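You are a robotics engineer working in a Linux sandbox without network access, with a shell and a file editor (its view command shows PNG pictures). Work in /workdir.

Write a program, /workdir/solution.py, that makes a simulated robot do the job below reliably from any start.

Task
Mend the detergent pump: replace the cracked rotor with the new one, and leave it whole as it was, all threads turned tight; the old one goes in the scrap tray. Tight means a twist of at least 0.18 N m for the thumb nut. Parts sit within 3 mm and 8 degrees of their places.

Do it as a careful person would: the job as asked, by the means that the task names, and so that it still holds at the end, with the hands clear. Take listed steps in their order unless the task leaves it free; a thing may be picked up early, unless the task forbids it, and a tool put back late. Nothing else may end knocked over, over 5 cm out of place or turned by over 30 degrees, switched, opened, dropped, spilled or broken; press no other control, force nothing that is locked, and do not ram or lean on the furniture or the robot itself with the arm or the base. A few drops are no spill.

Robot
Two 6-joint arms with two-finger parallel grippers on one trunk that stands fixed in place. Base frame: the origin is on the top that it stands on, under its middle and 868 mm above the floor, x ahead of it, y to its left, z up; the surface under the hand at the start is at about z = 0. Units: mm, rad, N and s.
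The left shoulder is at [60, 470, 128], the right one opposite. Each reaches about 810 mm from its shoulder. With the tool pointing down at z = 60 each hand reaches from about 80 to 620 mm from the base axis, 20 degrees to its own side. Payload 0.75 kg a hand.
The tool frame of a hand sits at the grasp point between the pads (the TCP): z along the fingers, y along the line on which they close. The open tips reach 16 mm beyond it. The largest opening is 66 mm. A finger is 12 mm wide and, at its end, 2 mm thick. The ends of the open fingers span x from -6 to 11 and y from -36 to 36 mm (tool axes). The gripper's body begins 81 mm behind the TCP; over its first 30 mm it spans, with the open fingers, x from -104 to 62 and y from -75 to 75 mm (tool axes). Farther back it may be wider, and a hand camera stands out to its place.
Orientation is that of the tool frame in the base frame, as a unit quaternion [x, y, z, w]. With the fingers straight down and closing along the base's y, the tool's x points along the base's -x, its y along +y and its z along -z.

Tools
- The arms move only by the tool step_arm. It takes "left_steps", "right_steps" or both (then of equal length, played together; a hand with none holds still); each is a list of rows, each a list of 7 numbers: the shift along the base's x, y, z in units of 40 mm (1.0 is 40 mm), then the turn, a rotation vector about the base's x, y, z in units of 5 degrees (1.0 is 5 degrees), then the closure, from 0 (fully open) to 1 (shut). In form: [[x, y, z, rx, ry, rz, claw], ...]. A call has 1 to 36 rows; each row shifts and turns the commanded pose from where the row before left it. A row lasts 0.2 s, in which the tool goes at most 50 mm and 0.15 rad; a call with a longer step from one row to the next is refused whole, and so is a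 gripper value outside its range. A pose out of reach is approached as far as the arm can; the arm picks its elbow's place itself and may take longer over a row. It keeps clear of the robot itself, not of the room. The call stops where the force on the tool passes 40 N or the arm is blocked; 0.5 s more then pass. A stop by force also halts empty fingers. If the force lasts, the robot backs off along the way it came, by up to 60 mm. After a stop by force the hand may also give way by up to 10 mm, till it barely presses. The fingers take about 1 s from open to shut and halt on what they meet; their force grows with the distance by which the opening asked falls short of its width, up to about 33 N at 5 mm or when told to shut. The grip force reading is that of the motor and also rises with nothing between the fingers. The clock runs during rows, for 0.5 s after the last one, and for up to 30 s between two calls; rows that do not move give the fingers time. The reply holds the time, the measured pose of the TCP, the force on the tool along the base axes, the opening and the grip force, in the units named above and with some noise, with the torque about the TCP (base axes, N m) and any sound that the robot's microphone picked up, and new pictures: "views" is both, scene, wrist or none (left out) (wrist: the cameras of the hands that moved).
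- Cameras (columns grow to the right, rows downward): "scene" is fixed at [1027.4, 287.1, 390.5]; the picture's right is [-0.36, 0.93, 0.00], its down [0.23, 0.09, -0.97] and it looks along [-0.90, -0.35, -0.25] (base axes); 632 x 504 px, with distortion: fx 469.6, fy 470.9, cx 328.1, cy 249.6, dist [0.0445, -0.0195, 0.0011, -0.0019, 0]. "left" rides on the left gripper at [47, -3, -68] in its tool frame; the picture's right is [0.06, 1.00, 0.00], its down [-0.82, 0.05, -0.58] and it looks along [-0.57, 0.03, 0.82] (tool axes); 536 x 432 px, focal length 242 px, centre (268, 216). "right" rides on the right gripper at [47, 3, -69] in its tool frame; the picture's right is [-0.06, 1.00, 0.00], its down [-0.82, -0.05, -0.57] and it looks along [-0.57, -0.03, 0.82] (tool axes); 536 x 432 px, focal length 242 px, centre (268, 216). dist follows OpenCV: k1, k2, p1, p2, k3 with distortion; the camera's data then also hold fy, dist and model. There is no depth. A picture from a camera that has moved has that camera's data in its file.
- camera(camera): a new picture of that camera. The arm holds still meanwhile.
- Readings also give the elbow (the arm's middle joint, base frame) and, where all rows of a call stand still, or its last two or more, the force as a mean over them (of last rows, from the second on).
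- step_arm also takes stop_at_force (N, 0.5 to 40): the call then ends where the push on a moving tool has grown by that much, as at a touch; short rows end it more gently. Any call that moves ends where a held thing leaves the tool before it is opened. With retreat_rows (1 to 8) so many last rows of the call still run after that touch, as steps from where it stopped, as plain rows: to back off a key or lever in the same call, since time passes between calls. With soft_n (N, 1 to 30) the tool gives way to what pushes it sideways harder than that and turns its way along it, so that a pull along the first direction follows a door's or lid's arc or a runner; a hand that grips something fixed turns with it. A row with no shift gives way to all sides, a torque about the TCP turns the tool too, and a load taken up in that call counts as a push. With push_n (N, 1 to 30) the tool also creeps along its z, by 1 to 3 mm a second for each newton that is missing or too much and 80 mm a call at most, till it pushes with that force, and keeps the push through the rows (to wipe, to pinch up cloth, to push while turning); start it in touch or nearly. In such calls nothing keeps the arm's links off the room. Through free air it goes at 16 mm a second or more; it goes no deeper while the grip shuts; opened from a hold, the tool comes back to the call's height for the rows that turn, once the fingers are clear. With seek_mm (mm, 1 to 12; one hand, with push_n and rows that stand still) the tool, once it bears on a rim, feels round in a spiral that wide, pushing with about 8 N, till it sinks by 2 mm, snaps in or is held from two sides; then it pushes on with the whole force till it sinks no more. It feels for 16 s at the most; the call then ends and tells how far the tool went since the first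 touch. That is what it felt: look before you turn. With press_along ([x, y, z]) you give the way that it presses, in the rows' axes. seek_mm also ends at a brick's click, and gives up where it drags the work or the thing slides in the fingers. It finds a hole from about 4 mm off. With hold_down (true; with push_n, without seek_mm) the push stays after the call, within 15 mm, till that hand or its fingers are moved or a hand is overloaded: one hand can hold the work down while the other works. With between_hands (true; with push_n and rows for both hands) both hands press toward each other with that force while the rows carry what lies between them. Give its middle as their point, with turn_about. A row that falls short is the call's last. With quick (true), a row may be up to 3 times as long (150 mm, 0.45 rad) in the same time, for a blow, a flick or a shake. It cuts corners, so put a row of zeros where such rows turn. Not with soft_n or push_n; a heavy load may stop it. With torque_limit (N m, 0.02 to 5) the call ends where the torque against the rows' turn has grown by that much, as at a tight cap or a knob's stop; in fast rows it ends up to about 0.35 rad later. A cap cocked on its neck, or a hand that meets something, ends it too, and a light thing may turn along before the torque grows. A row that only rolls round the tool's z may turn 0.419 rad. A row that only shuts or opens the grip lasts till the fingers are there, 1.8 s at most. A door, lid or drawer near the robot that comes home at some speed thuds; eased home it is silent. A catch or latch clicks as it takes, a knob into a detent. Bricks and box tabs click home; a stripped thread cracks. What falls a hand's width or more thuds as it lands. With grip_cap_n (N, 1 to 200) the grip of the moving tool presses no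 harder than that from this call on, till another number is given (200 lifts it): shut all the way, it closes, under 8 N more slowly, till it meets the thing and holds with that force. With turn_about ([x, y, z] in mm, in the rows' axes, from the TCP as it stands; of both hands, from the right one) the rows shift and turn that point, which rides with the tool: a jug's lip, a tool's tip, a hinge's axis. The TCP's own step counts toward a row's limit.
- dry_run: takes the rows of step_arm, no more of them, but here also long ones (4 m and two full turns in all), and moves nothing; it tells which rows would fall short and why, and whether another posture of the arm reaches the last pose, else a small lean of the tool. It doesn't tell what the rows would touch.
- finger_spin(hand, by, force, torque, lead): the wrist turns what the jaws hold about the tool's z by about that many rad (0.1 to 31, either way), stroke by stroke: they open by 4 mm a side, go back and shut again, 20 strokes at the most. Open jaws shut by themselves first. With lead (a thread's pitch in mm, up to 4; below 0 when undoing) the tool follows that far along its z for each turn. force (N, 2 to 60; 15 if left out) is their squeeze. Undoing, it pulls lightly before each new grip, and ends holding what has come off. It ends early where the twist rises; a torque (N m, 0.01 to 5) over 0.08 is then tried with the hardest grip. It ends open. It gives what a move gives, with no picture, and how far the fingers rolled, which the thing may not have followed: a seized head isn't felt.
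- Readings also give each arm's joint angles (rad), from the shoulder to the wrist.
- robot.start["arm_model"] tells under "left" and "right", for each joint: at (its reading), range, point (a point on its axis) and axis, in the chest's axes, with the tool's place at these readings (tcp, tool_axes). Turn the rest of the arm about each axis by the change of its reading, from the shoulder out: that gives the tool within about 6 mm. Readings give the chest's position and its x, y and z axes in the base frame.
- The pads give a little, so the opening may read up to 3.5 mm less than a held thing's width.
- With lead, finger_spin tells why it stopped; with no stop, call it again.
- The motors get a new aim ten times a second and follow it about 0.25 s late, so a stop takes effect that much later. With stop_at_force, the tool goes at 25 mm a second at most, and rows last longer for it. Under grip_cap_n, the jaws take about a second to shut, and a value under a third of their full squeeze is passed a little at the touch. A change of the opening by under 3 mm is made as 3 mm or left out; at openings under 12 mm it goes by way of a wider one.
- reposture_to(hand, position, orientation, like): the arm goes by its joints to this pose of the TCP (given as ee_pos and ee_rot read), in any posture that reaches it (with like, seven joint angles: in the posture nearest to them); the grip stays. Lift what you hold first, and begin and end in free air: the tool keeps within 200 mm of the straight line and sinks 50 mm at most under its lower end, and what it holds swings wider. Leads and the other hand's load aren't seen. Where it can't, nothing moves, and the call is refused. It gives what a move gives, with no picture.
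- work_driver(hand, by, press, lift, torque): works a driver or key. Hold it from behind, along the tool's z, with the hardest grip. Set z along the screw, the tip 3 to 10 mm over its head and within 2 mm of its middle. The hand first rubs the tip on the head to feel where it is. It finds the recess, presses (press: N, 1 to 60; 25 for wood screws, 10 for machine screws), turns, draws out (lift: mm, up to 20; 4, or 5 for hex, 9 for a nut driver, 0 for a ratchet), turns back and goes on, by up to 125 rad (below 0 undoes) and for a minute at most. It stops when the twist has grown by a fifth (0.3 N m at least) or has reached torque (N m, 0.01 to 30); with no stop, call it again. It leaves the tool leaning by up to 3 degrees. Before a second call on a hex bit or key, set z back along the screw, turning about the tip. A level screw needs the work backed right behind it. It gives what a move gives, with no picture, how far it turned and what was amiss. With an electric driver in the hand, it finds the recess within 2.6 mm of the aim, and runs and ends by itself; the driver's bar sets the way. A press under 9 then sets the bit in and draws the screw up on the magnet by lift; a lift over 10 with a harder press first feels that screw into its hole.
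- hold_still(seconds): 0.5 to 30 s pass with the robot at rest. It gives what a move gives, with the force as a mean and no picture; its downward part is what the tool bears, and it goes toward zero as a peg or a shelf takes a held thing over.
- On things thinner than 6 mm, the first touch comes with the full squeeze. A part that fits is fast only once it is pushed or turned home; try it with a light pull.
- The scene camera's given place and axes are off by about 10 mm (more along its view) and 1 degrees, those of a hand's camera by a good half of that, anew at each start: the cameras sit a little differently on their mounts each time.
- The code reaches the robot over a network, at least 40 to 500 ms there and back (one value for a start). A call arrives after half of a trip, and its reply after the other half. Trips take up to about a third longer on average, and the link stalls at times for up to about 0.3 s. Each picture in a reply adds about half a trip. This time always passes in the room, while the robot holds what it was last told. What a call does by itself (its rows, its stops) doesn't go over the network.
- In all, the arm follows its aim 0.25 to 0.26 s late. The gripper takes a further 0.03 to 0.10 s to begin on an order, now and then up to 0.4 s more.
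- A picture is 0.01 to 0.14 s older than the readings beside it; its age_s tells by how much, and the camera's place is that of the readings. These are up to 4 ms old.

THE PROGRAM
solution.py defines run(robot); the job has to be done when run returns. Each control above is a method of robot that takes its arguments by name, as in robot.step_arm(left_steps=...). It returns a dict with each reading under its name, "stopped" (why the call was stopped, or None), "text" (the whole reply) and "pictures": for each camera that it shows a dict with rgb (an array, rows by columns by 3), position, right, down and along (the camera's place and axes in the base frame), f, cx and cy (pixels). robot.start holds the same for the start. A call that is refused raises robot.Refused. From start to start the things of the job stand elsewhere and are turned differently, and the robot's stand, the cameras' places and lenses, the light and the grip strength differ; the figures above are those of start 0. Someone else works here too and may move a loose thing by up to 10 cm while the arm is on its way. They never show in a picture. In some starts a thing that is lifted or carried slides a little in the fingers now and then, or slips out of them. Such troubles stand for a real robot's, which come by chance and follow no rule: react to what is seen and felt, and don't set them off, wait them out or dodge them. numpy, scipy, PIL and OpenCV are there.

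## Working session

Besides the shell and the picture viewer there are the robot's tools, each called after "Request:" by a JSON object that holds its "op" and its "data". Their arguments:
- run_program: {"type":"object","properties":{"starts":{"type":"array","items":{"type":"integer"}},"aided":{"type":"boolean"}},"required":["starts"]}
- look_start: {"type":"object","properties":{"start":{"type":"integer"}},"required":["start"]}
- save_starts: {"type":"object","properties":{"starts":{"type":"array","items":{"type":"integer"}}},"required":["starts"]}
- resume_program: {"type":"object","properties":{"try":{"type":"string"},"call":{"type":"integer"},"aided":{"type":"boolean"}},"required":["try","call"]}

Start 0 reads:
t: 0.0
left_ee_pos: [287.5, 387.1, 290.6]
left_ee_rot: [0.001, 1.0, 0.003, -0.008]
left_contact_force: [-1.1, -0.4, 0.2]
left_ft_torque: [-0.01, 0.0, 0.0]
left_width: 66.0
left_finger_force: 0.1
left_joint angles: [0.349, -0.354, 0.0, 1.723, 0.0, 1.791, 0.346]
left_elbow: [15.2, 487.0, 430.1]
right_ee_pos: [394.5, -469.3, 201.8]
right_ee_rot: [0.001, 1.0, -0.001, -0.01]
right_contact_force: [0.6, -0.6, 0.9]
right_ft_torque: [-0.01, 0.0, -0.01]
right_width: 66.0
right_finger_force: 0.0
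right_joint angles: [0.002, -0.065, 0.0, 1.735, -0.002, 1.494, 0.003]
right_elbow: [100.1, -469.9, 431.0]
chest position: [-0.1, -0.0, 127.9]
chest axes: [[1.0, 0.0, 0.0], [0.0, 1.0, 0.0], [0.0, 0.0, 1.0]]
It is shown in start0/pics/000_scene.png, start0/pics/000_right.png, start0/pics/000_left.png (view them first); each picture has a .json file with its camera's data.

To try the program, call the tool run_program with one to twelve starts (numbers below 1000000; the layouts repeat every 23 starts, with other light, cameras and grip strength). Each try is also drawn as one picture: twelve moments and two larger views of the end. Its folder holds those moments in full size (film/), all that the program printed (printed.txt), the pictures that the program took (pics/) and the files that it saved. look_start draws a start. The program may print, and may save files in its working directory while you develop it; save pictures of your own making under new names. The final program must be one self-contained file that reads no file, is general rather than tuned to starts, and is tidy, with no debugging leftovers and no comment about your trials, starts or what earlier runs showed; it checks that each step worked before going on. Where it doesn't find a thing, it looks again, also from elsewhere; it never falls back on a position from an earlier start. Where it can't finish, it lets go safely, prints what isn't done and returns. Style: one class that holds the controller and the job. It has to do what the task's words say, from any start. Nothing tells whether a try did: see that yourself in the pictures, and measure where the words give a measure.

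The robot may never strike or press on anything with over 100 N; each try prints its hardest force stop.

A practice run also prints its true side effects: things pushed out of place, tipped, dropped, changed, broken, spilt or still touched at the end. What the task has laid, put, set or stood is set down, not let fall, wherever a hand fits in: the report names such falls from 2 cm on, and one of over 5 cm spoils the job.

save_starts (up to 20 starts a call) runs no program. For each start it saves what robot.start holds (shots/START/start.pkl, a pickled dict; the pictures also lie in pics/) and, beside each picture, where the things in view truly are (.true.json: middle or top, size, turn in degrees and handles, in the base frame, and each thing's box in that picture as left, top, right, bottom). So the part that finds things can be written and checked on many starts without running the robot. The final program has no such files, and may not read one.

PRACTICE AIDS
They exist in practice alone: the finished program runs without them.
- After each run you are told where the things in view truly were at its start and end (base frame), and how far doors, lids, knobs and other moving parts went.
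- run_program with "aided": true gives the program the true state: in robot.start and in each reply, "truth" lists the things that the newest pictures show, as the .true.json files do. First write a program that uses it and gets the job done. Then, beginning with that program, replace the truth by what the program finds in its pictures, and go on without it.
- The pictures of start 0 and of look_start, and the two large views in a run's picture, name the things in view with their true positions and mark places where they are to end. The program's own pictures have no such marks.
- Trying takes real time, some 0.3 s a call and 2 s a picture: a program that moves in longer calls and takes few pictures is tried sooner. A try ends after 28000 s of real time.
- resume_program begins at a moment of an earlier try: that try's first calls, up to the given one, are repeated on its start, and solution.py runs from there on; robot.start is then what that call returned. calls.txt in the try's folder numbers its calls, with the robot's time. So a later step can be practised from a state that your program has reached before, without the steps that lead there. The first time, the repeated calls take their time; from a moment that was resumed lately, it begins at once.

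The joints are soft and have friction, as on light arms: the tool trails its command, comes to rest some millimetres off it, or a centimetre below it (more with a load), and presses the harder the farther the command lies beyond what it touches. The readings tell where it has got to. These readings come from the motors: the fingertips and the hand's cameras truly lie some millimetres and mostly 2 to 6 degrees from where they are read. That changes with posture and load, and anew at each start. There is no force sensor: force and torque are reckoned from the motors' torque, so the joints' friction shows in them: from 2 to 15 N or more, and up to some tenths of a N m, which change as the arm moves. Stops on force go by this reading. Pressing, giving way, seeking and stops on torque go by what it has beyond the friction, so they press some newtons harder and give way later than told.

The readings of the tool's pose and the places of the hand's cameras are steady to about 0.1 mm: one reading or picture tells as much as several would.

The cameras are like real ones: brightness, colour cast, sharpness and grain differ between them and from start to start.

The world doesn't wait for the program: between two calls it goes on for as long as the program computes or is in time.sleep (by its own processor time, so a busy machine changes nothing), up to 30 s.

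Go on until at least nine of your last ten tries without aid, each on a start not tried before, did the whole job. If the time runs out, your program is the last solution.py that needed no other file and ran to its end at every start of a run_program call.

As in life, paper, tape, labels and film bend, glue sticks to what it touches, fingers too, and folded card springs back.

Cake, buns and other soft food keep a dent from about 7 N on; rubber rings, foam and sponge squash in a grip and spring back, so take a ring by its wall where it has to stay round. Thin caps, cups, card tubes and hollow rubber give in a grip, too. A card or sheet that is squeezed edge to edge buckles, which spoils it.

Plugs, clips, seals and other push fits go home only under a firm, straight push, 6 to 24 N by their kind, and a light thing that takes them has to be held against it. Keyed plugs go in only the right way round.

```bash
cd /workdir; ls -laR . | head -50; cat start0/pics/*.json; nproc; free -g; python3 -c "import cv2,scipy,numpy,sys;print(cv2.__version__,scipy.__version__,numpy.__version__,sys.version)"
```

```text
.:
total 16
drwxr-xr-x  4 agent agent 4096 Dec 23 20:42 .
drwxr-xr-x 22 root  root  4096 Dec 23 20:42 ..
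drwxr-xr-x  2 agent agent 4096 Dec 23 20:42 pics
drwxr-xr-x  3 agent agent 4096 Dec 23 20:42 start0

./pics:
total 8
drwxr-xr-x 2 agent agent 4096 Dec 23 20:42 .
drwxr-xr-x 4 agent agent 4096 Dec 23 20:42 ..

./start0:
total 12
drwxr-xr-x 3 agent agent 4096 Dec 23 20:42 .
drwxr-xr-x 4 agent agent 4096 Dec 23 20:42 ..
drwxr-xr-x 2 agent agent 4096 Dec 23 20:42 pics

./start0/pics:
total 1140
drwxr-xr-x 2 agent agent   4096 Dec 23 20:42 .
drwxr-xr-x 3 agent agent   4096 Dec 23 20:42 ..
-rw-r--r-- 1 agent agent    192 Jan  1  1970 000_left.json
-rw-r--r-- 1 agent agent 321276 Jan  1  1970 000_left.png
-rw-r--r-- 1 agent agent    197 Jan  1  1970 000_right.json
-rw-r--r-- 1 agent agent 336459 Jan  1  1970 000_right.png
-rw-r--r-- 1 agent agent    275 Jan  1  1970 000_scene.json
-rw-r--r-- 1 agent agent 480406 Jan  1  1970 000_scene.png
{"position": [240.3, 383.1, 359.5], "right": [-0.058, 0.9983, 0.0065], "down": [0.826, 0.0442, 0.5619], "along": [0.5607, 0.038, -0.8272], "f": 241.6, "cx": 268.0, "cy": 216.0, "age_s": 0.109}{"position": [348.8, -466.6, 272.5], "right": [0.0613, 0.9981, -0.004], "down": [0.8293, -0.0487, 0.5566], "along": [0.5553, -0.0374, -0.8308], "f": 241.6, "cx": 268.0, "cy": 216.0, "age_s": 0.093}{"position": [1027.4, 287.1, 390.5], "right": [-0.3587, 0.9335, 0.0], "down": [0.2294, 0.0881, -0.9693], "along": [-0.9048, -0.3477, -0.2457], "f": 469.6, "cx": 328.1, "cy": 249.6, "fy": 470.9, "dist": [0.0445, -0.0195, 0.0011, -0.0019, 0], "model": "radial", "age_s": 0.092}2
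               total        used        free      shared  buff/cache   available
Mem:               3           0           3           0           0           3
Swap:              0           0           0
4.12.0 1.16.1 2.3.5 3.13.15 (main, Aug  5 2026, 12:25:43) [GCC 15.3.0]
```

View /workdir/start0/pics/000_scene.png

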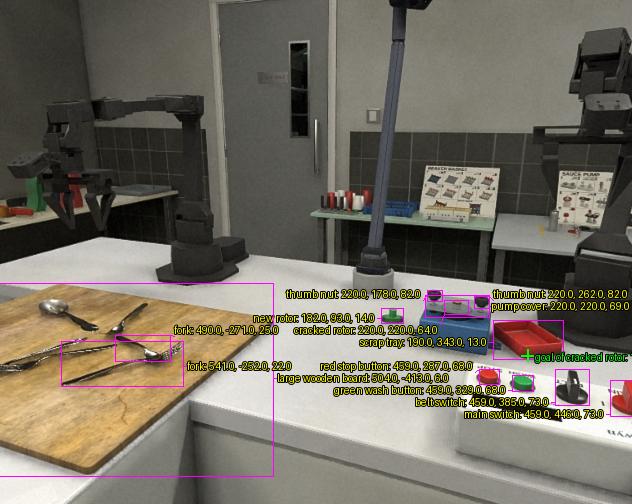

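View /workdir/start0/pics/000_right.png

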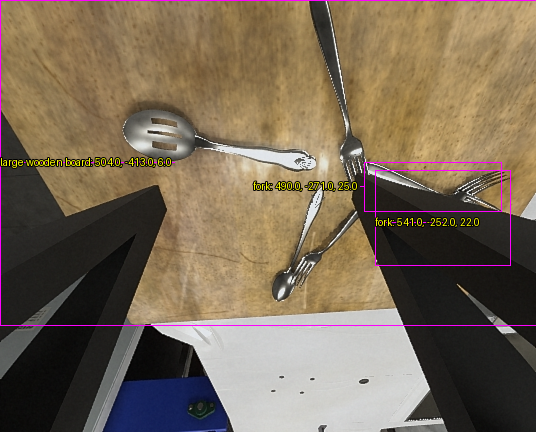

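View /workdir/start0/pics/000_left.png

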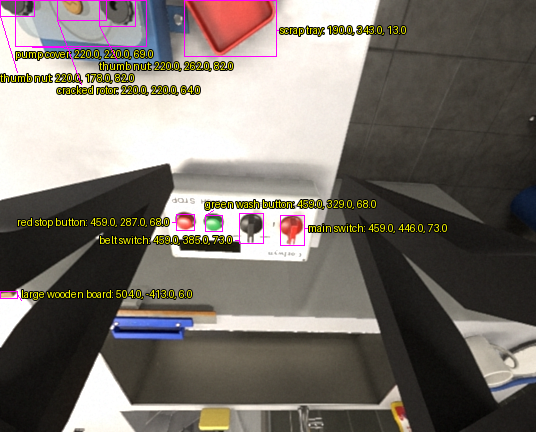

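Request:
{"op": "save_starts", "data": {"starts": [0,1,2,3,4,5,6,7,8,9,10,11,12,13,14,15,16,17,18,19]}}

```text
shots/0: start.pkl, pics/000_scene.true.json, pics/000_right.true.json, pics/000_left.true.json
shots/1: start.pkl, pics/000_scene.true.json, pics/000_right.true.json, pics/000_left.true.json
shots/2: start.pkl, pics/000_scene.true.json, pics/000_right.true.json, pics/000_left.true.json
shots/3: start.pkl, pics/000_scene.true.json, pics/000_right.true.json, pics/000_left.true.json
shots/4: start.pkl, pics/000_scene.true.json, pics/000_right.true.json, pics/000_left.true.json
shots/5: start.pkl, pics/000_scene.true.json, pics/000_right.true.json, pics/000_left.true.json
shots/6: start.pkl, pics/000_scene.true.json, pics/000_right.true.json, pics/000_left.true.json
shots/7: start.pkl, pics/000_scene.true.json, pics/000_right.true.json, pics/000_left.true.json
shots/8: start.pkl, pics/000_scene.true.json, pics/000_right.true.json, pics/000_left.true.json
shots/9: start.pkl, pics/000_scene.true.json, pics/000_right.true.json, pics/000_left.true.json
shots/10: start.pkl, pics/000_scene.true.json, pics/000_right.true.json, pics/000_left.true.json
shots/11: start.pkl, pics/000_scene.true.json, pics/000_right.true.json, pics/000_left.true.json
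shots/12: start.pkl, pics/000_scene.true.json, pics/000_right.true.json, pics/000_left.true.json
shots/13: start.pkl, pics/000_scene.true.json, pics/000_right.true.json, pics/000_left.true.json
shots/14: start.pkl, pics/000_scene.true.json, pics/000_right.true.json, pics/000_left.true.json
shots/15: start.pkl, pics/000_scene.true.json, pics/000_right.true.json, pics/000_left.true.json
shots/16: start.pkl, pics/000_scene.true.json, pics/000_right.true.json, pics/000_left.true.json
shots/17: start.pkl, pics/000_scene.true.json, pics/000_right.true.json, pics/000_left.true.json
shots/18: start.pkl, pics/000_scene.true.json, pics/000_right.true.json, pics/000_left.true.json
shots/19: start.pkl, pics/000_scene.true.json, pics/000_right.true.json, pics/000_left.true.json
```

Request:
{"op": "look_start", "data": {"start": 1}}

```text
t: 0.0
left_ee_pos: [287.3, 435.7, 306.0]
left_ee_rot: [0.0, 1.0, 0.003, -0.009]
left_contact_force: [0.4, -0.7, 0.5]
left_ft_torque: [-0.01, 0.01, -0.01]
left_width: 66.0
left_finger_force: 0.0
left_joint angles: [0.152, -0.38, 0.0, 1.691, -0.002, 1.85, 0.15]
left_elbow: [4.0, 477.8, 429.0]
right_ee_pos: [394.6, -469.1, 201.9]
right_ee_rot: [-0.001, 1.0, -0.001, -0.01]
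right_contact_force: [0.5, -0.5, 0.3]
right_ft_torque: [-0.01, 0.02, 0.01]
right_width: 66.0
right_finger_force: 0.1
right_joint angles: [0.003, -0.065, 0.0, 1.733, -0.002, 1.492, 0.002]
right_elbow: [99.9, -470.1, 431.1]
chest position: [0.1, -0.2, 128.0]
chest axes: [[1.0, 0.0, 0.0], [0.0, 1.0, 0.0], [0.0, 0.0, 1.0]]
pictures: runs/002_start1/pics/000_scene.png, runs/002_start1/pics/000_right.png, runs/002_start1/pics/000_left.png
```

```bash
cd /workdir; cat shots/0/pics/000_scene.true.json; echo; ls shots/0 shots/0/pics; python3 -c "
import pickle
s=pickle.load(open('shots/0/start.pkl','rb'))
for k,v in s.items():
    if k=='pictures':
        for c,p in v.items(): print(c,{a:(b if a!='rgb' else b.shape) for a,b in p.items()})
    else: print(k,':',v)
"
```

```text
{"time_s": 0.0, "things": [{"name": "new rotor", "centre": [182.0, 93.0, 14.0], "size": [44.0, 17.0, 28.0], "yaw": -75.0, "tilt": 0, "foot_top_z": [0.0, 28.0], "box": [381, 308, 403, 323]}, {"name": "pump cover", "centre": [220.0, 220.0, 69.0], "size": [110.0, 56.0, 10.0], "yaw": -90.0, "tilt": 0, "foot_top_z": [64.0, 74.0], "box": [425, 295, 489, 317]}, {"name": "thumb nut", "centre": [220.0, 262.0, 82.0], "size": [26.0, 26.0, 16.0], "yaw": -90.0, "tilt": 0, "foot_top_z": [74.0, 90.0], "box": [474, 296, 489, 308]}, {"name": "thumb nut", "centre": [220.0, 178.0, 82.0], "size": [26.0, 26.0, 16.0], "yaw": -90.0, "tilt": 0, "foot_top_z": [74.0, 90.0], "box": [427, 290, 442, 301]}, {"name": "cracked rotor", "centre": [220.0, 220.0, 64.0], "size": [44.0, 17.0, 28.0], "yaw": -90.0, "tilt": 0, "foot_top_z": [50.0, 78.0], "box": [444, 300, 468, 314]}, {"name": "scrap tray", "top": [190.0, 343.0, 4.0], "size": [94.0, 74.0], "yaw": -147.0}, {"name": "large wooden board", "centre": [504.0, -413.0, 6.0], "size": [574.0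, 449.0, 12.0], "yaw": -90.0, "tilt": 0, "foot_top_z": [0.0, 12.0], "box": [-3, 283, 273, 476]}, {"name": "belt switch", "centre": [459.0, 385.0, 73.0], "handles": [[459.0, 385.0, 81.0]], "moves": "turns", "axis": [0.0, 0.0, -1.0], "pivot": [459.0, 385.0, 63.0], "now": 0.0, "shut_open": [0.0, 50.0], "box": [555, 369, 589, 405]}, {"name": "main switch", "centre": [459.0, 446.0, 73.0], "handles": [[459.0, 446.0, 81.0]], "moves": "turns", "axis": [0.0, 0.0, -1.0], "pivot": [459.0, 446.0, 63.0], "now": 0.0, "shut_open": [0.0, 90.0], "box": [610, 380, 648, 416]}, {"name": "green wash button", "centre": [459.0, 329.0, 68.0], "handles": [[459.0, 329.0, 74.0]], "moves": "slides", "axis": [0.0, 0.0, -1.0], "now": -0.0, "shut_open": [0.0, 4.0], "box": [512, 375, 533, 391]}, {"name": "fork", "centre": [490.0, -271.0, 25.0], "size": [171.0, 23.0, 20.0], "yaw": 68.0, "tilt": 4, "foot_top_z": [12.0, 39.0], "box": [115, 335, 170, 361]}, {"name": "red stop button", "centre": [459.0, 287.0, 68.0], "handles": [[459.0, 287.0, 74.0]], "moves": "slides", "axis": [0.0, 0.0, -1.0], "now": -0.0, "shut_open": [0.0, 4.0], "box": [479, 369, 499, 384]}, {"name": "scrap tray", "centre": [190.0, 343.0, 13.0], "size": [100.0, 80.0, 25.0], "yaw": -147.0, "tilt": 0, "foot_top_z": [0.0, 25.0], "box": [493, 320, 563, 359]}, {"name": "fork", "centre": [541.0, -252.0, 22.0], "size": [178.0, 24.0, 20.0], "yaw": 144.0, "tilt": 1, "foot_top_z": [12.0, 32.0], "box": [61, 341, 183, 386]}]}
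shots/0:
pics
start.pkl

shots/0/pics:
000_left.json
000_left.png
000_left.true.json
000_right.json
000_right.png
000_right.true.json
000_scene.json
000_scene.png
000_scene.true.json
stopped : None
text : t: 0.0
left_ee_pos: [287.5, 387.1, 290.6]
left_ee_rot: [0.001, 1.0, 0.003, -0.008]
left_contact_force: [-1.1, -0.4, 0.2]
left_ft_torque: [-0.01, 0.0, 0.0]
left_width: 66.0
left_finger_force: 0.1
left_joint angles: [0.349, -0.354, 0.0, 1.723, 0.0, 1.791, 0.346]
left_elbow: [15.2, 487.0, 430.1]
right_ee_pos: [394.5, -469.3, 201.8]
right_ee_rot: [0.001, 1.0, -0.001, -0.01]
right_contact_force: [0.6, -0.6, 0.9]
right_ft_torque: [-0.01, 0.0, -0.01]
right_width: 66.0
right_finger_force: 0.0
right_joint angles: [0.002, -0.065, 0.0, 1.735, -0.002, 1.494, 0.003]
right_elbow: [100.1, -469.9, 431.0]
chest position: [-0.1, -0.0, 127.9]
chest axes: [[1.0, 0.0, 0.0], [0.0, 1.0, 0.0], [0.0, 0.0, 1.0]]
t : 0.0
left_ee_pos : [287.5, 387.1, 290.6]
left_ee_rot : [0.001, 1.0, 0.003, -0.008]
left_contact_force : [-1.1, -0.4, 0.2]
left_ft_torque : [-0.01, 0.0, 0.0]
left_width : 66.0
left_finger_force : 0.1
left_joint angles : [0.349, -0.354, 0.0, 1.723, 0.0, 1.791, 0.346]
left_elbow : [15.2, 487.0, 430.1]
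right_ee_pos : [394.5, -469.3, 201.8]
right_ee_rot : [0.001, 1.0, -0.001, -0.01]
right_contact_force : [0.6, -0.6, 0.9]
right_ft_torque : [-0.01, 0.0, -0.01]
right_width : 66.0
right_finger_force : 0.0
right_joint angles : [0.002, -0.065, 0.0, 1.735, -0.002, 1.494, 0.003]
right_elbow : [100.1, -469.9, 431.0]
chest position : [-0.1, -0.0, 127.9]
chest axes : [[1.0, 0.0, 0.0], [0.0, 1.0, 0.0], [0.0, 0.0, 1.0]]
scene {'position': array([1027.4,  287.1,  390.5]), 'right': array([-0.3587,  0.9335,  0.    ]), 'down': array([ 0.2294,  0.0881, -0.9693]), 'along': array([-0.9048, -0.3477, -0.2457]), 'f': 469.6, 'cx': 328.1, 'cy': 249.6, 'fy': 470.9, 'dist': array([ 0.0445, -0.0195,  0.0011, -0.0019,  0.    ]), 'model': 'radial', 'age_s': 0.092, 'rgb': (504, 632, 3)}
right {'position': array([ 348.8, -466.6,  272.5]), 'right': array([ 0.0613,  0.9981, -0.004 ]), 'down': array([ 0.8293, -0.0487,  0.5566]), 'along': array([ 0.5553, -0.0374, -0.8308]), 'f': 241.6, 'cx': 268.0, 'cy': 216.0, 'age_s': 0.093, 'rgb': (432, 536, 3)}
left {'position': array([240.3, 383.1, 359.5]), 'right': array([-0.058 ,  0.9983,  0.0065]), 'down': array([0.826 , 0.0442, 0.5619]), 'along': array([ 0.5607,  0.038 , -0.8272]), 'f': 241.6, 'cx': 268.0, 'cy': 216.0, 'age_s': 0.109, 'rgb': (432, 536, 3)}
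arm_model : {'left': {'at': [0.34889, -0.35483, 0.0, 1.72316, -0.00035, 1.79018, 0.3461], 'range': [[-3.05433, 3.05433], [-1.81514, 1.22173], [0.0, 0.0], [0.03491, 3.10669], [-3.05433, 3.05433], [-1.8326, 2.19911], [-3.05433, 3.05433]], 'point': [[60.0, 470.0, -48.0], [60.0, 470.0, 0.0], [60.0, 470.0, 0.0], [14.6, 486.5, 302.0], [198.7, 419.5, 342.3], [290.7, 386.1, 362.4], [289.1, 386.7, 257.6]], 'axis': [[0.0, 0.0, -1.0], [0.3419, 0.9397, 0.0], [0.0, 0.0, 0.0], [0.3419, 0.9397, 0.0], [-0.9205, 0.3349, -0.2011], [0.3418, 0.9398, 0.0004], [0.0158, -0.0062, 0.9999]], 'slides': [False, False, False, False, False, False, False], 'tcp': [287.6, 387.3, 162.6], 'tool_axes': [[-0.9999, 0.0019, 0.0151], [0.002, 1.0, 0.0061], [-0.015, 0.0062, -0.9999]]}, 'right': {'at': [0.00244, -0.06405, 0.0, 1.73398, -0.00175, 1.49348, 0.00349], 'range': [[-3.05433, 3.05433], [-1.81514, 1.22173], [0.0, 0.0], [0.03491, 3.10669], [-3.05433, 3.05433], [-1.8326, 2.19911], [-3.05433, 3.05433]], 'point': [[60.0, -470.0, -48.0], [60.0, -470.0, 0.0], [60.0, -470.0, 0.0], [100.3, -469.9, 303.2], [299.3, -469.4, 283.4], [398.8, -469.2, 273.5], [396.5, -469.4, 168.8]], 'axis': [[0.0, 0.0, 1.0], [-0.0024, 1.0, 0.0], [0.0, 0.0, 0.0], [-0.0024, 1.0, 0.0], [0.9951, 0.0024, -0.0991], [-0.0026, 1.0, -0.0018], [-0.0219, -0.0018, -0.9998]], 'slides': [False, False, False, False, False, False, False], 'tcp': [394.5, -469.5, 73.8], 'tool_axes': [[-0.9998, 0.0016, 0.0211], [0.0016, 1.0, -0.0019], [-0.0211, -0.0018, -0.9998]]}}
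```

Request:
{"op": "save_starts", "data": {"starts": [20,21,22,23,24]}}

```text
shots/20: start.pkl, pics/000_scene.true.json, pics/000_right.true.json, pics/000_left.true.json
shots/21: start.pkl, pics/000_scene.true.json, pics/000_right.true.json, pics/000_left.true.json
shots/22: start.pkl, pics/000_scene.true.json, pics/000_right.true.json, pics/000_left.true.json
shots/23: start.pkl, pics/000_scene.true.json, pics/000_right.true.json, pics/000_left.true.json
shots/24: start.pkl, pics/000_scene.true.json, pics/000_right.true.json, pics/000_left.true.json
```

View /workdir/runs/002_start1/pics/000_scene.png

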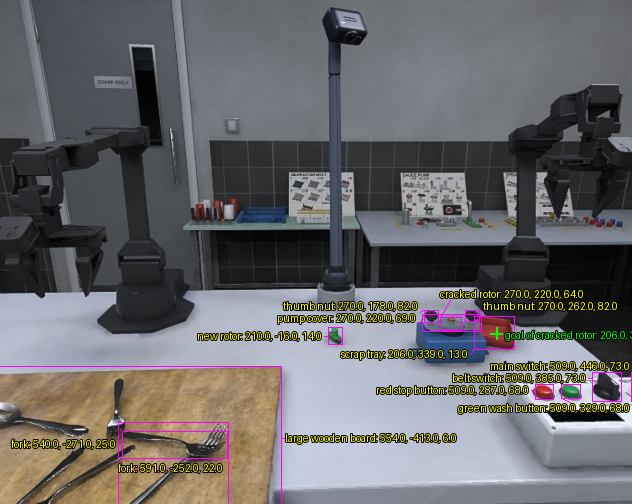

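```bash
cd /workdir; cat > tab.py <<'E'
import json,pickle,numpy as np
for s in range(25):
    th={}
    for c in ['scene','left','right']:
        d=json.load(open(f'shots/{s}/pics/000_{c}.true.json'))
        for t in d['things']:
            if 'centre' in t:
                th[(t['name'],tuple(t['centre']))]=t
    st=pickle.load(open(f'shots/{s}/start.pkl','rb'))
    print(s,'L',st['left_ee_pos'],'R',st['right_ee_pos'],'cam',st['pictures']['scene']['position'],st['pictures']['scene']['f'],st['pictures']['left']['f'],st['pictures']['left']['rgb'].shape)
    for (n,c),t in sorted(th.items()):
        if n in('fork',) or 'button' in n or 'belt' in n: continue
        print('     ',n,c,t.get('size'),t.get('yaw'))
E
python3 tab.py
```

```text
0 L [287.5, 387.1, 290.6] R [394.5, -469.3, 201.8] cam [1027.4  287.1  390.5] 469.6 241.6 (432, 536, 3)
      cracked rotor (220.0, 220.0, 64.0) [44.0, 17.0, 28.0] -90.0
      large wooden board (504.0, -413.0, 6.0) [574.0, 449.0, 12.0] -90.0
      main switch (459.0, 446.0, 73.0) None None
      new rotor (182.0, 93.0, 14.0) [44.0, 17.0, 28.0] -75.0
      pump cover (220.0, 220.0, 69.0) [110.0, 56.0, 10.0] -90.0
      scrap tray (190.0, 343.0, 13.0) [100.0, 80.0, 25.0] -147.0
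      thumb nut (220.0, 178.0, 82.0) [26.0, 26.0, 16.0] -90.0
      thumb nut (220.0, 262.0, 82.0) [26.0, 26.0, 16.0] -90.0
1 L [287.3, 435.7, 306.0] R [394.6, -469.1, 201.9] cam [1084.6  -82.9  469.6] 436.7 241.6 (432, 536, 3)
      cracked rotor (270.0, 220.0, 64.0) [44.0, 17.0, 28.0] -90.0
      large wooden board (554.0, -413.0, 6.0) [574.0, 449.0, 12.0] -90.0
      main switch (509.0, 446.0, 73.0) None None
      new rotor (210.0, -16.0, 14.0) [44.0, 17.0, 28.0] 31.0
      pump cover (270.0, 220.0, 69.0) [110.0, 56.0, 10.0] -90.0
      scrap tray (206.0, 339.0, 13.0) [100.0, 80.0, 25.0] 162.0
      thumb nut (270.0, 178.0, 82.0) [26.0, 26.0, 16.0] -90.0
      thumb nut (270.0, 262.0, 82.0) [26.0, 26.0, 16.0] -90.0
2 L [252.5, 334.5, 369.9] R [394.6, -469.5, 202.0] cam [1093.2   -8.8  537.4] 467.5 241.6 (432, 536, 3)
      cracked rotor (320.0, 320.0, 64.0) [44.0, 17.0, 28.0] -90.0
      large wooden board (604.0, -313.0, 6.0) [574.0, 449.0, 12.0] -90.0
      new rotor (342.0, 42.0, 14.0) [44.0, 17.0, 28.0] -177.0
      pump cover (320.0, 320.0, 69.0) [110.0, 56.0, 10.0] -90.0
      scrap tray (380.0, 201.0, 13.0) [100.0, 80.0, 25.0] -175.0
      thumb nut (320.0, 278.0, 82.0) [26.0, 26.0, 16.0] -90.0
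      thumb nut (320.0, 362.0, 82.0) [26.0, 26.0, 16.0] -90.0
3 L [302.0, 335.4, 340.0] R [394.4, -469.8, 202.0] cam [ 834.8 -703.5  376.4] 687.4 241.6 (432, 536, 3)
      cracked rotor (320.0, 220.0, 64.0) [44.0, 17.0, 28.0] -90.0
      large wooden board (604.0, -413.0, 6.0) [574.0, 449.0, 12.0] -90.0
      main switch (559.0, 446.0, 73.0) None None
      new rotor (279.0, 74.0, 14.0) [44.0, 17.0, 28.0] -154.0
      pump cover (320.0, 220.0, 69.0) [110.0, 56.0, 10.0] -90.0
      scrap tray (310.0, 390.0, 13.0) [100.0, 80.0, 25.0] -90.0
      thumb nut (320.0, 178.0, 82.0) [26.0, 26.0, 16.0] -90.0
      thumb nut (320.0, 262.0, 82.0) [26.0, 26.0, 16.0] -90.0
4 L [317.6, 406.0, 245.2] R [394.6, -469.7, 201.9] cam [ 906.5 -618.4  370. ] 652.6 241.6 (432, 536, 3)
      cracked rotor (270.0, 220.0, 64.0) [44.0, 17.0, 28.0] -90.0
      large wooden board (554.0, -413.0, 6.0) [574.0, 449.0, 12.0] -90.0
      main switch (509.0, 446.0, 73.0) None None
      new rotor (250.0, 60.0, 14.0) [44.0, 17.0, 28.0] -118.0
      pump cover (270.0, 220.0, 69.0) [110.0, 56.0, 10.0] -90.0
      scrap tray (260.0, 390.0, 13.0) [100.0, 80.0, 25.0] -90.0
      thumb nut (270.0, 178.0, 82.0) [26.0, 26.0, 16.0] -90.0
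      thumb nut (270.0, 262.0, 82.0) [26.0, 26.0, 16.0] -90.0
5 L [302.9, 335.8, 319.9] R [394.6, -469.6, 201.8] cam [ 933.4 -489.8  510.4] 551.0 241.6 (432, 536, 3)
      cracked rotor (320.0, 220.0, 64.0) [44.0, 17.0, 28.0] -90.0
      large wooden board (604.0, -413.0, 6.0) [574.0, 449.0, 12.0] -90.0
      main switch (559.0, 446.0, 73.0) None None
      new rotor (219.0, 187.0, 14.0) [44.0, 17.0, 28.0] 76.0
      pump cover (320.0, 220.0, 69.0) [110.0, 56.0, 10.0] -90.0
      scrap tray (418.0, 266.0, 13.0) [100.0, 80.0, 25.0] 177.0
      thumb nut (320.0, 178.0, 82.0) [26.0, 26.0, 16.0] -90.0
      thumb nut (320.0, 262.0, 82.0) [26.0, 26.0, 16.0] -90.0
6 L [304.0, 403.8, 324.6] R [394.7, -469.3, 201.7] cam [-693.4 -109.2  533.2] 618.6 241.6 (432, 536, 3)
      cracked rotor (170.0, 220.0, 64.0) [44.0, 17.0, 28.0] -90.0
      large wooden board (454.0, -413.0, 6.0) [574.0, 449.0, 12.0] -90.0
      main switch (409.0, 446.0, 73.0) None None
      new rotor (99.0, 55.0, 14.0) [44.0, 17.0, 28.0] -144.0
      pump cover (170.0, 220.0, 69.0) [110.0, 56.0, 10.0] -90.0
      scrap tray (81.0, 269.0, 13.0) [100.0, 80.0, 25.0] -92.0
      thumb nut (170.0, 178.0, 82.0) [26.0, 26.0, 16.0] -90.0
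      thumb nut (170.0, 262.0, 82.0) [26.0, 26.0, 16.0] -90.0
7 L [357.1, 457.7, 298.3] R [394.6, -469.5, 201.9] cam [1004.5  294.2  545. ] 427.9 241.6 (432, 536, 3)
      cracked rotor (170.0, 270.0, 64.0) [44.0, 17.0, 28.0] -90.0
      large wooden board (454.0, -363.0, 6.0) [574.0, 449.0, 12.0] -90.0
      main switch (409.0, 496.0, 73.0) None None
      new rotor (253.0, 294.0, 14.0) [44.0, 17.0, 28.0] -74.0
      pump cover (170.0, 270.0, 69.0) [110.0, 56.0, 10.0] -90.0
      thumb nut (170.0, 228.0, 82.0) [26.0, 26.0, 16.0] -90.0
      thumb nut (170.0, 312.0, 82.0) [26.0, 26.0, 16.0] -90.0
8 L [337.1, 378.2, 322.7] R [395.0, -469.1, 202.4] cam [252.1 867.4 480.9] 575.5 241.6 (432, 536, 3)
      cracked rotor (270.0, 270.0, 64.0) [44.0, 17.0, 28.0] -90.0
      large wooden board (554.0, -363.0, 6.0) [574.0, 449.0, 12.0] -90.0
      main switch (509.0, 496.0, 73.0) None None
      new rotor (297.0, 66.0, 14.0) [44.0, 17.0, 28.0] -33.0
      pump cover (270.0, 270.0, 69.0) [110.0, 56.0, 10.0] -90.0
      scrap tray (226.0, 382.0, 13.0) [100.0, 80.0, 25.0] -152.0
      thumb nut (270.0, 228.0, 82.0) [26.0, 26.0, 16.0] -90.0
      thumb nut (270.0, 312.0, 82.0) [26.0, 26.0, 16.0] -90.0
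9 L [248.2, 337.7, 373.9] R [394.5, -469.2, 201.8] cam [496.7 730.1 435.7] 614.1 241.6 (432, 536, 3)
      cracked rotor (270.0, 220.0, 64.0) [44.0, 17.0, 28.0] -90.0
      large wooden board (554.0, -413.0, 6.0) [574.0, 449.0, 12.0] -90.0
      main switch (509.0, 446.0, 73.0) None None
      new rotor (181.0, 102.0, 14.0) [44.0, 17.0, 28.0] -171.0
      pump cover (270.0, 220.0, 69.0) [110.0, 56.0, 10.0] -90.0
      scrap tray (359.0, 232.0, 13.0) [100.0, 80.0, 25.0] 94.0
      thumb nut (270.0, 178.0, 82.0) [26.0, 26.0, 16.0] -90.0
      thumb nut (270.0, 262.0, 82.0) [26.0, 26.0, 16.0] -90.0
10 L [318.7, 414.6, 302.2] R [394.6, -469.5, 201.9] cam [1173.8   41.4  364.1] 468.0 241.6 (432, 536, 3)
      cracked rotor (320.0, 220.0, 64.0) [44.0, 17.0, 28.0] -90.0
      large wooden board (604.0, -413.0, 6.0) [574.0, 449.0, 12.0] -90.0
      main switch (559.0, 446.0, 73.0) None None
      new rotor (409.0, 5.0, 14.0) [44.0, 17.0, 28.0] -25.0
      pump cover (320.0, 220.0, 69.0) [110.0, 56.0, 10.0] -90.0
      scrap tray (310.0, 390.0, 13.0) [100.0, 80.0, 25.0] -90.0
      thumb nut (320.0, 178.0, 82.0) [26.0, 26.0, 16.0] -90.0
      thumb nut (320.0, 262.0, 82.0) [26.0, 26.0, 16.0] -90.0
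11 L [241.4, 343.1, 376.2] R [394.6, -469.4, 202.1] cam [-431.6  408.1  473.6] 662.0 241.6 (432, 536, 3)
      cracked rotor (320.0, 220.0, 64.0) [44.0, 17.0, 28.0] -90.0
      large wooden board (604.0, -413.0, 6.0) [574.0, 449.0, 12.0] -90.0
      new rotor (488.0, 85.0, 14.0) [44.0, 17.0, 28.0] 2.0
      pump cover (320.0, 220.0, 69.0) [110.0, 56.0, 10.0] -90.0
      scrap tray (381.0, 335.0, 13.0) [100.0, 80.0, 25.0] -53.0
      thumb nut (320.0, 178.0, 82.0) [26.0, 26.0, 16.0] -90.0
      thumb nut (320.0, 262.0, 82.0) [26.0, 26.0, 16.0] -90.0
12 L [308.9, 432.2, 343.1] R [394.9, -469.8, 202.3] cam [959.5 480.5 387.3] 488.3 241.6 (432, 536, 3)
      cracked rotor (270.0, 220.0, 64.0) [44.0, 17.0, 28.0] -90.0
      large wooden board (554.0, -413.0, 6.0) [574.0, 449.0, 12.0] -90.0
      main switch (509.0, 446.0, 73.0) None None
      new rotor (274.0, 82.0, 14.0) [44.0, 17.0, 28.0] 93.0
      pump cover (270.0, 220.0, 69.0) [110.0, 56.0, 10.0] -90.0
      scrap tray (219.0, 342.0, 13.0) [100.0, 80.0, 25.0] -99.0
      thumb nut (270.0, 178.0, 82.0) [26.0, 26.0, 16.0] -90.0
      thumb nut (270.0, 262.0, 82.0) [26.0, 26.0, 16.0] -90.0
13 L [315.7, 331.0, 311.8] R [394.9, -469.7, 201.8] cam [ 946.3 -514.2  375.2] 575.3 241.6 (432, 536, 3)
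      cracked rotor (270.0, 270.0, 64.0) [44.0, 17.0, 28.0] -90.0
      large wooden board (554.0, -363.0, 6.0) [574.0, 449.0, 12.0] -90.0
      main switch (509.0, 496.0, 73.0) None None
      new rotor (330.0, 114.0, 14.0) [44.0, 17.0, 28.0] 147.0
      pump cover (270.0, 270.0, 69.0) [110.0, 56.0, 10.0] -90.0
      scrap tray (213.0, 143.0, 13.0) [100.0, 80.0, 25.0] -98.0
      thumb nut (270.0, 228.0, 82.0) [26.0, 26.0, 16.0] -90.0
      thumb nut (270.0, 312.0, 82.0) [26.0, 26.0, 16.0] -90.0
14 L [286.0, 408.0, 327.6] R [394.6, -470.0, 202.1] cam [1012.1  405.1  455.9] 493.6 241.6 (432, 536, 3)
      cracked rotor (270.0, 220.0, 64.0) [44.0, 17.0, 28.0] -90.0
      large wooden board (554.0, -413.0, 6.0) [574.0, 449.0, 12.0] -90.0
      main switch (509.0, 446.0, 73.0) None None
      new rotor (255.0, 76.0, 14.0) [44.0, 17.0, 28.0] -23.0
      pump cover (270.0, 220.0, 69.0) [110.0, 56.0, 10.0] -90.0
      scrap tray (260.0, 390.0, 13.0) [100.0, 80.0, 25.0] -90.0
      thumb nut (270.0, 178.0, 82.0) [26.0, 26.0, 16.0] -90.0
      thumb nut (270.0, 262.0, 82.0) [26.0, 26.0, 16.0] -90.0
15 L [301.0, 339.3, 269.5] R [394.8, -469.0, 202.3] cam [1071.5 -164.5  554.8] 486.9 241.6 (432, 536, 3)
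      cracked rotor (270.0, 220.0, 64.0) [44.0, 17.0, 28.0] -90.0
      large wooden board (554.0, -413.0, 6.0) [574.0, 449.0, 12.0] -90.0
      main switch (509.0, 446.0, 73.0) None None
      new rotor (278.0, 73.0, 14.0) [44.0, 17.0, 28.0] -179.0
      pump cover (270.0, 220.0, 69.0) [110.0, 56.0, 10.0] -90.0
      scrap tray (260.0, 390.0, 13.0) [100.0, 80.0, 25.0] -90.0
      thumb nut (270.0, 178.0, 82.0) [26.0, 26.0, 16.0] -90.0
      thumb nut (270.0, 262.0, 82.0) [26.0, 26.0, 16.0] -90.0
16 L [291.5, 448.0, 359.5] R [394.6, -469.8, 201.9] cam [670.5 757.5 442.3] 659.2 241.6 (432, 536, 3)
      cracked rotor (270.0, 220.0, 64.0) [44.0, 17.0, 28.0] -90.0
      large wooden board (554.0, -413.0, 6.0) [574.0, 449.0, 12.0] -90.0
      main switch (509.0, 446.0, 73.0) None None
      new rotor (222.0, 39.0, 14.0) [44.0, 17.0, 28.0] -168.0
      pump cover (270.0, 220.0, 69.0) [110.0, 56.0, 10.0] -90.0
      scrap tray (296.0, 361.0, 13.0) [100.0, 80.0, 25.0] 49.0
      thumb nut (270.0, 178.0, 82.0) [26.0, 26.0, 16.0] -90.0
      thumb nut (270.0, 262.0, 82.0) [26.0, 26.0, 16.0] -90.0
17 L [365.1, 381.0, 308.1] R [394.9, -469.7, 202.0] cam [-535.3  512.9  355.9] 687.4 241.6 (432, 536, 3)
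      cracked rotor (220.0, 220.0, 64.0) [44.0, 17.0, 28.0] -90.0
      large wooden board (504.0, -413.0, 6.0) [574.0, 449.0, 12.0] -90.0
      main switch (459.0, 446.0, 73.0) None None
      new rotor (341.0, 105.0, 14.0) [44.0, 17.0, 28.0] 167.0
      pump cover (220.0, 220.0, 69.0) [110.0, 56.0, 10.0] -90.0
      scrap tray (134.0, 275.0, 13.0) [100.0, 80.0, 25.0] 87.0
      thumb nut (220.0, 178.0, 82.0) [26.0, 26.0, 16.0] -90.0
      thumb nut (220.0, 262.0, 82.0) [26.0, 26.0, 16.0] -90.0
18 L [311.1, 325.1, 295.0] R [394.4, -469.9, 202.1] cam [ 998.5 -406.5  534.9] 546.5 241.6 (432, 536, 3)
      cracked rotor (270.0, 220.0, 64.0) [44.0, 17.0, 28.0] -90.0
      large wooden board (554.0, -413.0, 6.0) [574.0, 449.0, 12.0] -90.0
      main switch (509.0, 446.0, 73.0) None None
      new rotor (292.0, 0.0, 14.0) [44.0, 17.0, 28.0] -81.0
      pump cover (270.0, 220.0, 69.0) [110.0, 56.0, 10.0] -90.0
      scrap tray (260.0, 390.0, 13.0) [100.0, 80.0, 25.0] -90.0
      thumb nut (270.0, 178.0, 82.0) [26.0, 26.0, 16.0] -90.0
      thumb nut (270.0, 262.0, 82.0) [26.0, 26.0, 16.0] -90.0
19 L [282.5, 309.3, 329.8] R [394.7, -469.8, 201.8] cam [1035.7 -366.7  347.6] 536.9 241.6 (432, 536, 3)
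      cracked rotor (270.0, 220.0, 64.0) [44.0, 17.0, 28.0] -90.0
      large wooden board (554.0, -413.0, 6.0) [574.0, 449.0, 12.0] -90.0
      main switch (509.0, 446.0, 73.0) None None
      new rotor (226.0, -49.0, 14.0) [44.0, 17.0, 28.0] 112.0
      pump cover (270.0, 220.0, 69.0) [110.0, 56.0, 10.0] -90.0
      scrap tray (217.0, 340.0, 13.0) [100.0, 80.0, 25.0] 4.0
      thumb nut (270.0, 178.0, 82.0) [26.0, 26.0, 16.0] -90.0
      thumb nut (270.0, 262.0, 82.0) [26.0, 26.0, 16.0] -90.0
20 L [326.8, 358.0, 245.1] R [395.0, -469.5, 202.2] cam [1109.  -219.   364.2] 488.6 241.6 (432, 536, 3)
      cracked rotor (270.0, 220.0, 64.0) [44.0, 17.0, 28.0] -90.0
      large wooden board (554.0, -413.0, 6.0) [574.0, 449.0, 12.0] -90.0
      main switch (509.0, 446.0, 73.0) None None
      new rotor (241.0, 37.0, 14.0) [44.0, 17.0, 28.0] 78.0
      pump cover (270.0, 220.0, 69.0) [110.0, 56.0, 10.0] -90.0
      scrap tray (260.0, 390.0, 13.0) [100.0, 80.0, 25.0] -90.0
      thumb nut (270.0, 178.0, 82.0) [26.0, 26.0, 16.0] -90.0
      thumb nut (270.0, 262.0, 82.0) [26.0, 26.0, 16.0] -90.0
21 L [316.5, 374.4, 245.2] R [395.1, -470.0, 202.3] cam [ 50.1 843.6 340.2] 566.5 241.6 (432, 536, 3)
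      cracked rotor (270.0, 220.0, 64.0) [44.0, 17.0, 28.0] -90.0
      large wooden board (554.0, -413.0, 6.0) [574.0, 449.0, 12.0] -90.0
      main switch (509.0, 446.0, 73.0) None None
      new rotor (382.0, 30.0, 14.0) [44.0, 17.0, 28.0] 37.0
      pump cover (270.0, 220.0, 69.0) [110.0, 56.0, 10.0] -90.0
      scrap tray (280.0, 352.0, 13.0) [100.0, 80.0, 25.0] -15.0
      thumb nut (270.0, 178.0, 82.0) [26.0, 26.0, 16.0] -90.0
      thumb nut (270.0, 262.0, 82.0) [26.0, 26.0, 16.0] -90.0
22 L [295.9, 340.7, 319.7] R [394.8, -469.7, 202.4] cam [-464.3  494.1  482.2] 652.5 241.6 (432, 536, 3)
      cracked rotor (220.0, 220.0, 64.0) [44.0, 17.0, 28.0] -90.0
      large wooden board (504.0, -413.0, 6.0) [574.0, 449.0, 12.0] -90.0
      main switch (459.0, 446.0, 73.0) None None
      new rotor (141.0, 272.0, 14.0) [44.0, 17.0, 28.0] 150.0
      pump cover (220.0, 220.0, 69.0) [110.0, 56.0, 10.0] -90.0
      scrap tray (125.0, 73.0, 13.0) [100.0, 80.0, 25.0] -5.0
      thumb nut (220.0, 178.0, 82.0) [26.0, 26.0, 16.0] -90.0
      thumb nut (220.0, 262.0, 82.0) [26.0, 26.0, 16.0] -90.0
23 L [272.3, 401.2, 279.4] R [394.5, -469.6, 201.6] cam [220.9 839.5 463.8] 637.4 241.6 (432, 536, 3)
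      cracked rotor (220.0, 220.0, 64.0) [44.0, 17.0, 28.0] -90.0
      large wooden board (504.0, -413.0, 6.0) [574.0, 449.0, 12.0] -90.0
      main switch (459.0, 446.0, 73.0) None None
      new rotor (182.0, 93.0, 14.0) [44.0, 17.0, 28.0] -75.0
      pump cover (220.0, 220.0, 69.0) [110.0, 56.0, 10.0] -90.0
      scrap tray (190.0, 343.0, 13.0) [100.0, 80.0, 25.0] -147.0
      thumb nut (220.0, 178.0, 82.0) [26.0, 26.0, 16.0] -90.0
      thumb nut (220.0, 262.0, 82.0) [26.0, 26.0, 16.0] -90.0
24 L [275.4, 315.8, 346.4] R [394.4, -469.1, 202.2] cam [-844.5  613.   434.2] 687.4 241.6 (432, 536, 3)
      cracked rotor (270.0, 220.0, 64.0) [44.0, 17.0, 28.0] -90.0
      large wooden board (554.0, -413.0, 6.0) [574.0, 449.0, 12.0] -90.0
      main switch (509.0, 446.0, 73.0) None None
      new rotor (210.0, -16.0, 14.0) [44.0, 17.0, 28.0] 31.0
      pump cover (270.0, 220.0, 69.0) [110.0, 56.0, 10.0] -90.0
      scrap tray (206.0, 339.0, 13.0) [100.0, 80.0, 25.0] 162.0
      thumb nut (270.0, 178.0, 82.0) [26.0, 26.0, 16.0] -90.0
      thumb nut (270.0, 262.0, 82.0) [26.0, 26.0, 16.0] -90.0
```

```bash
cd /workdir; python3 -c "
import pickle,numpy as np,cv2
from PIL import Image
for k in range(3):
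    ims=[pickle.load(open(f'shots/{s}/start.pkl','rb'))['pictures']['scene']['rgb'] for s in range(k*9,min(25,k*9+9))]
    ims=[cv2.resize(i,(632,504)) for i in ims]
    while len(ims)<9: ims.append(ims[0]*0)
    Image.fromarray(np.vstack([np.hstack(ims[i*3:i*3+3]) for i in range(3)])).save(f'pics/m{k}.png')
"
```

```text
(no output)
```

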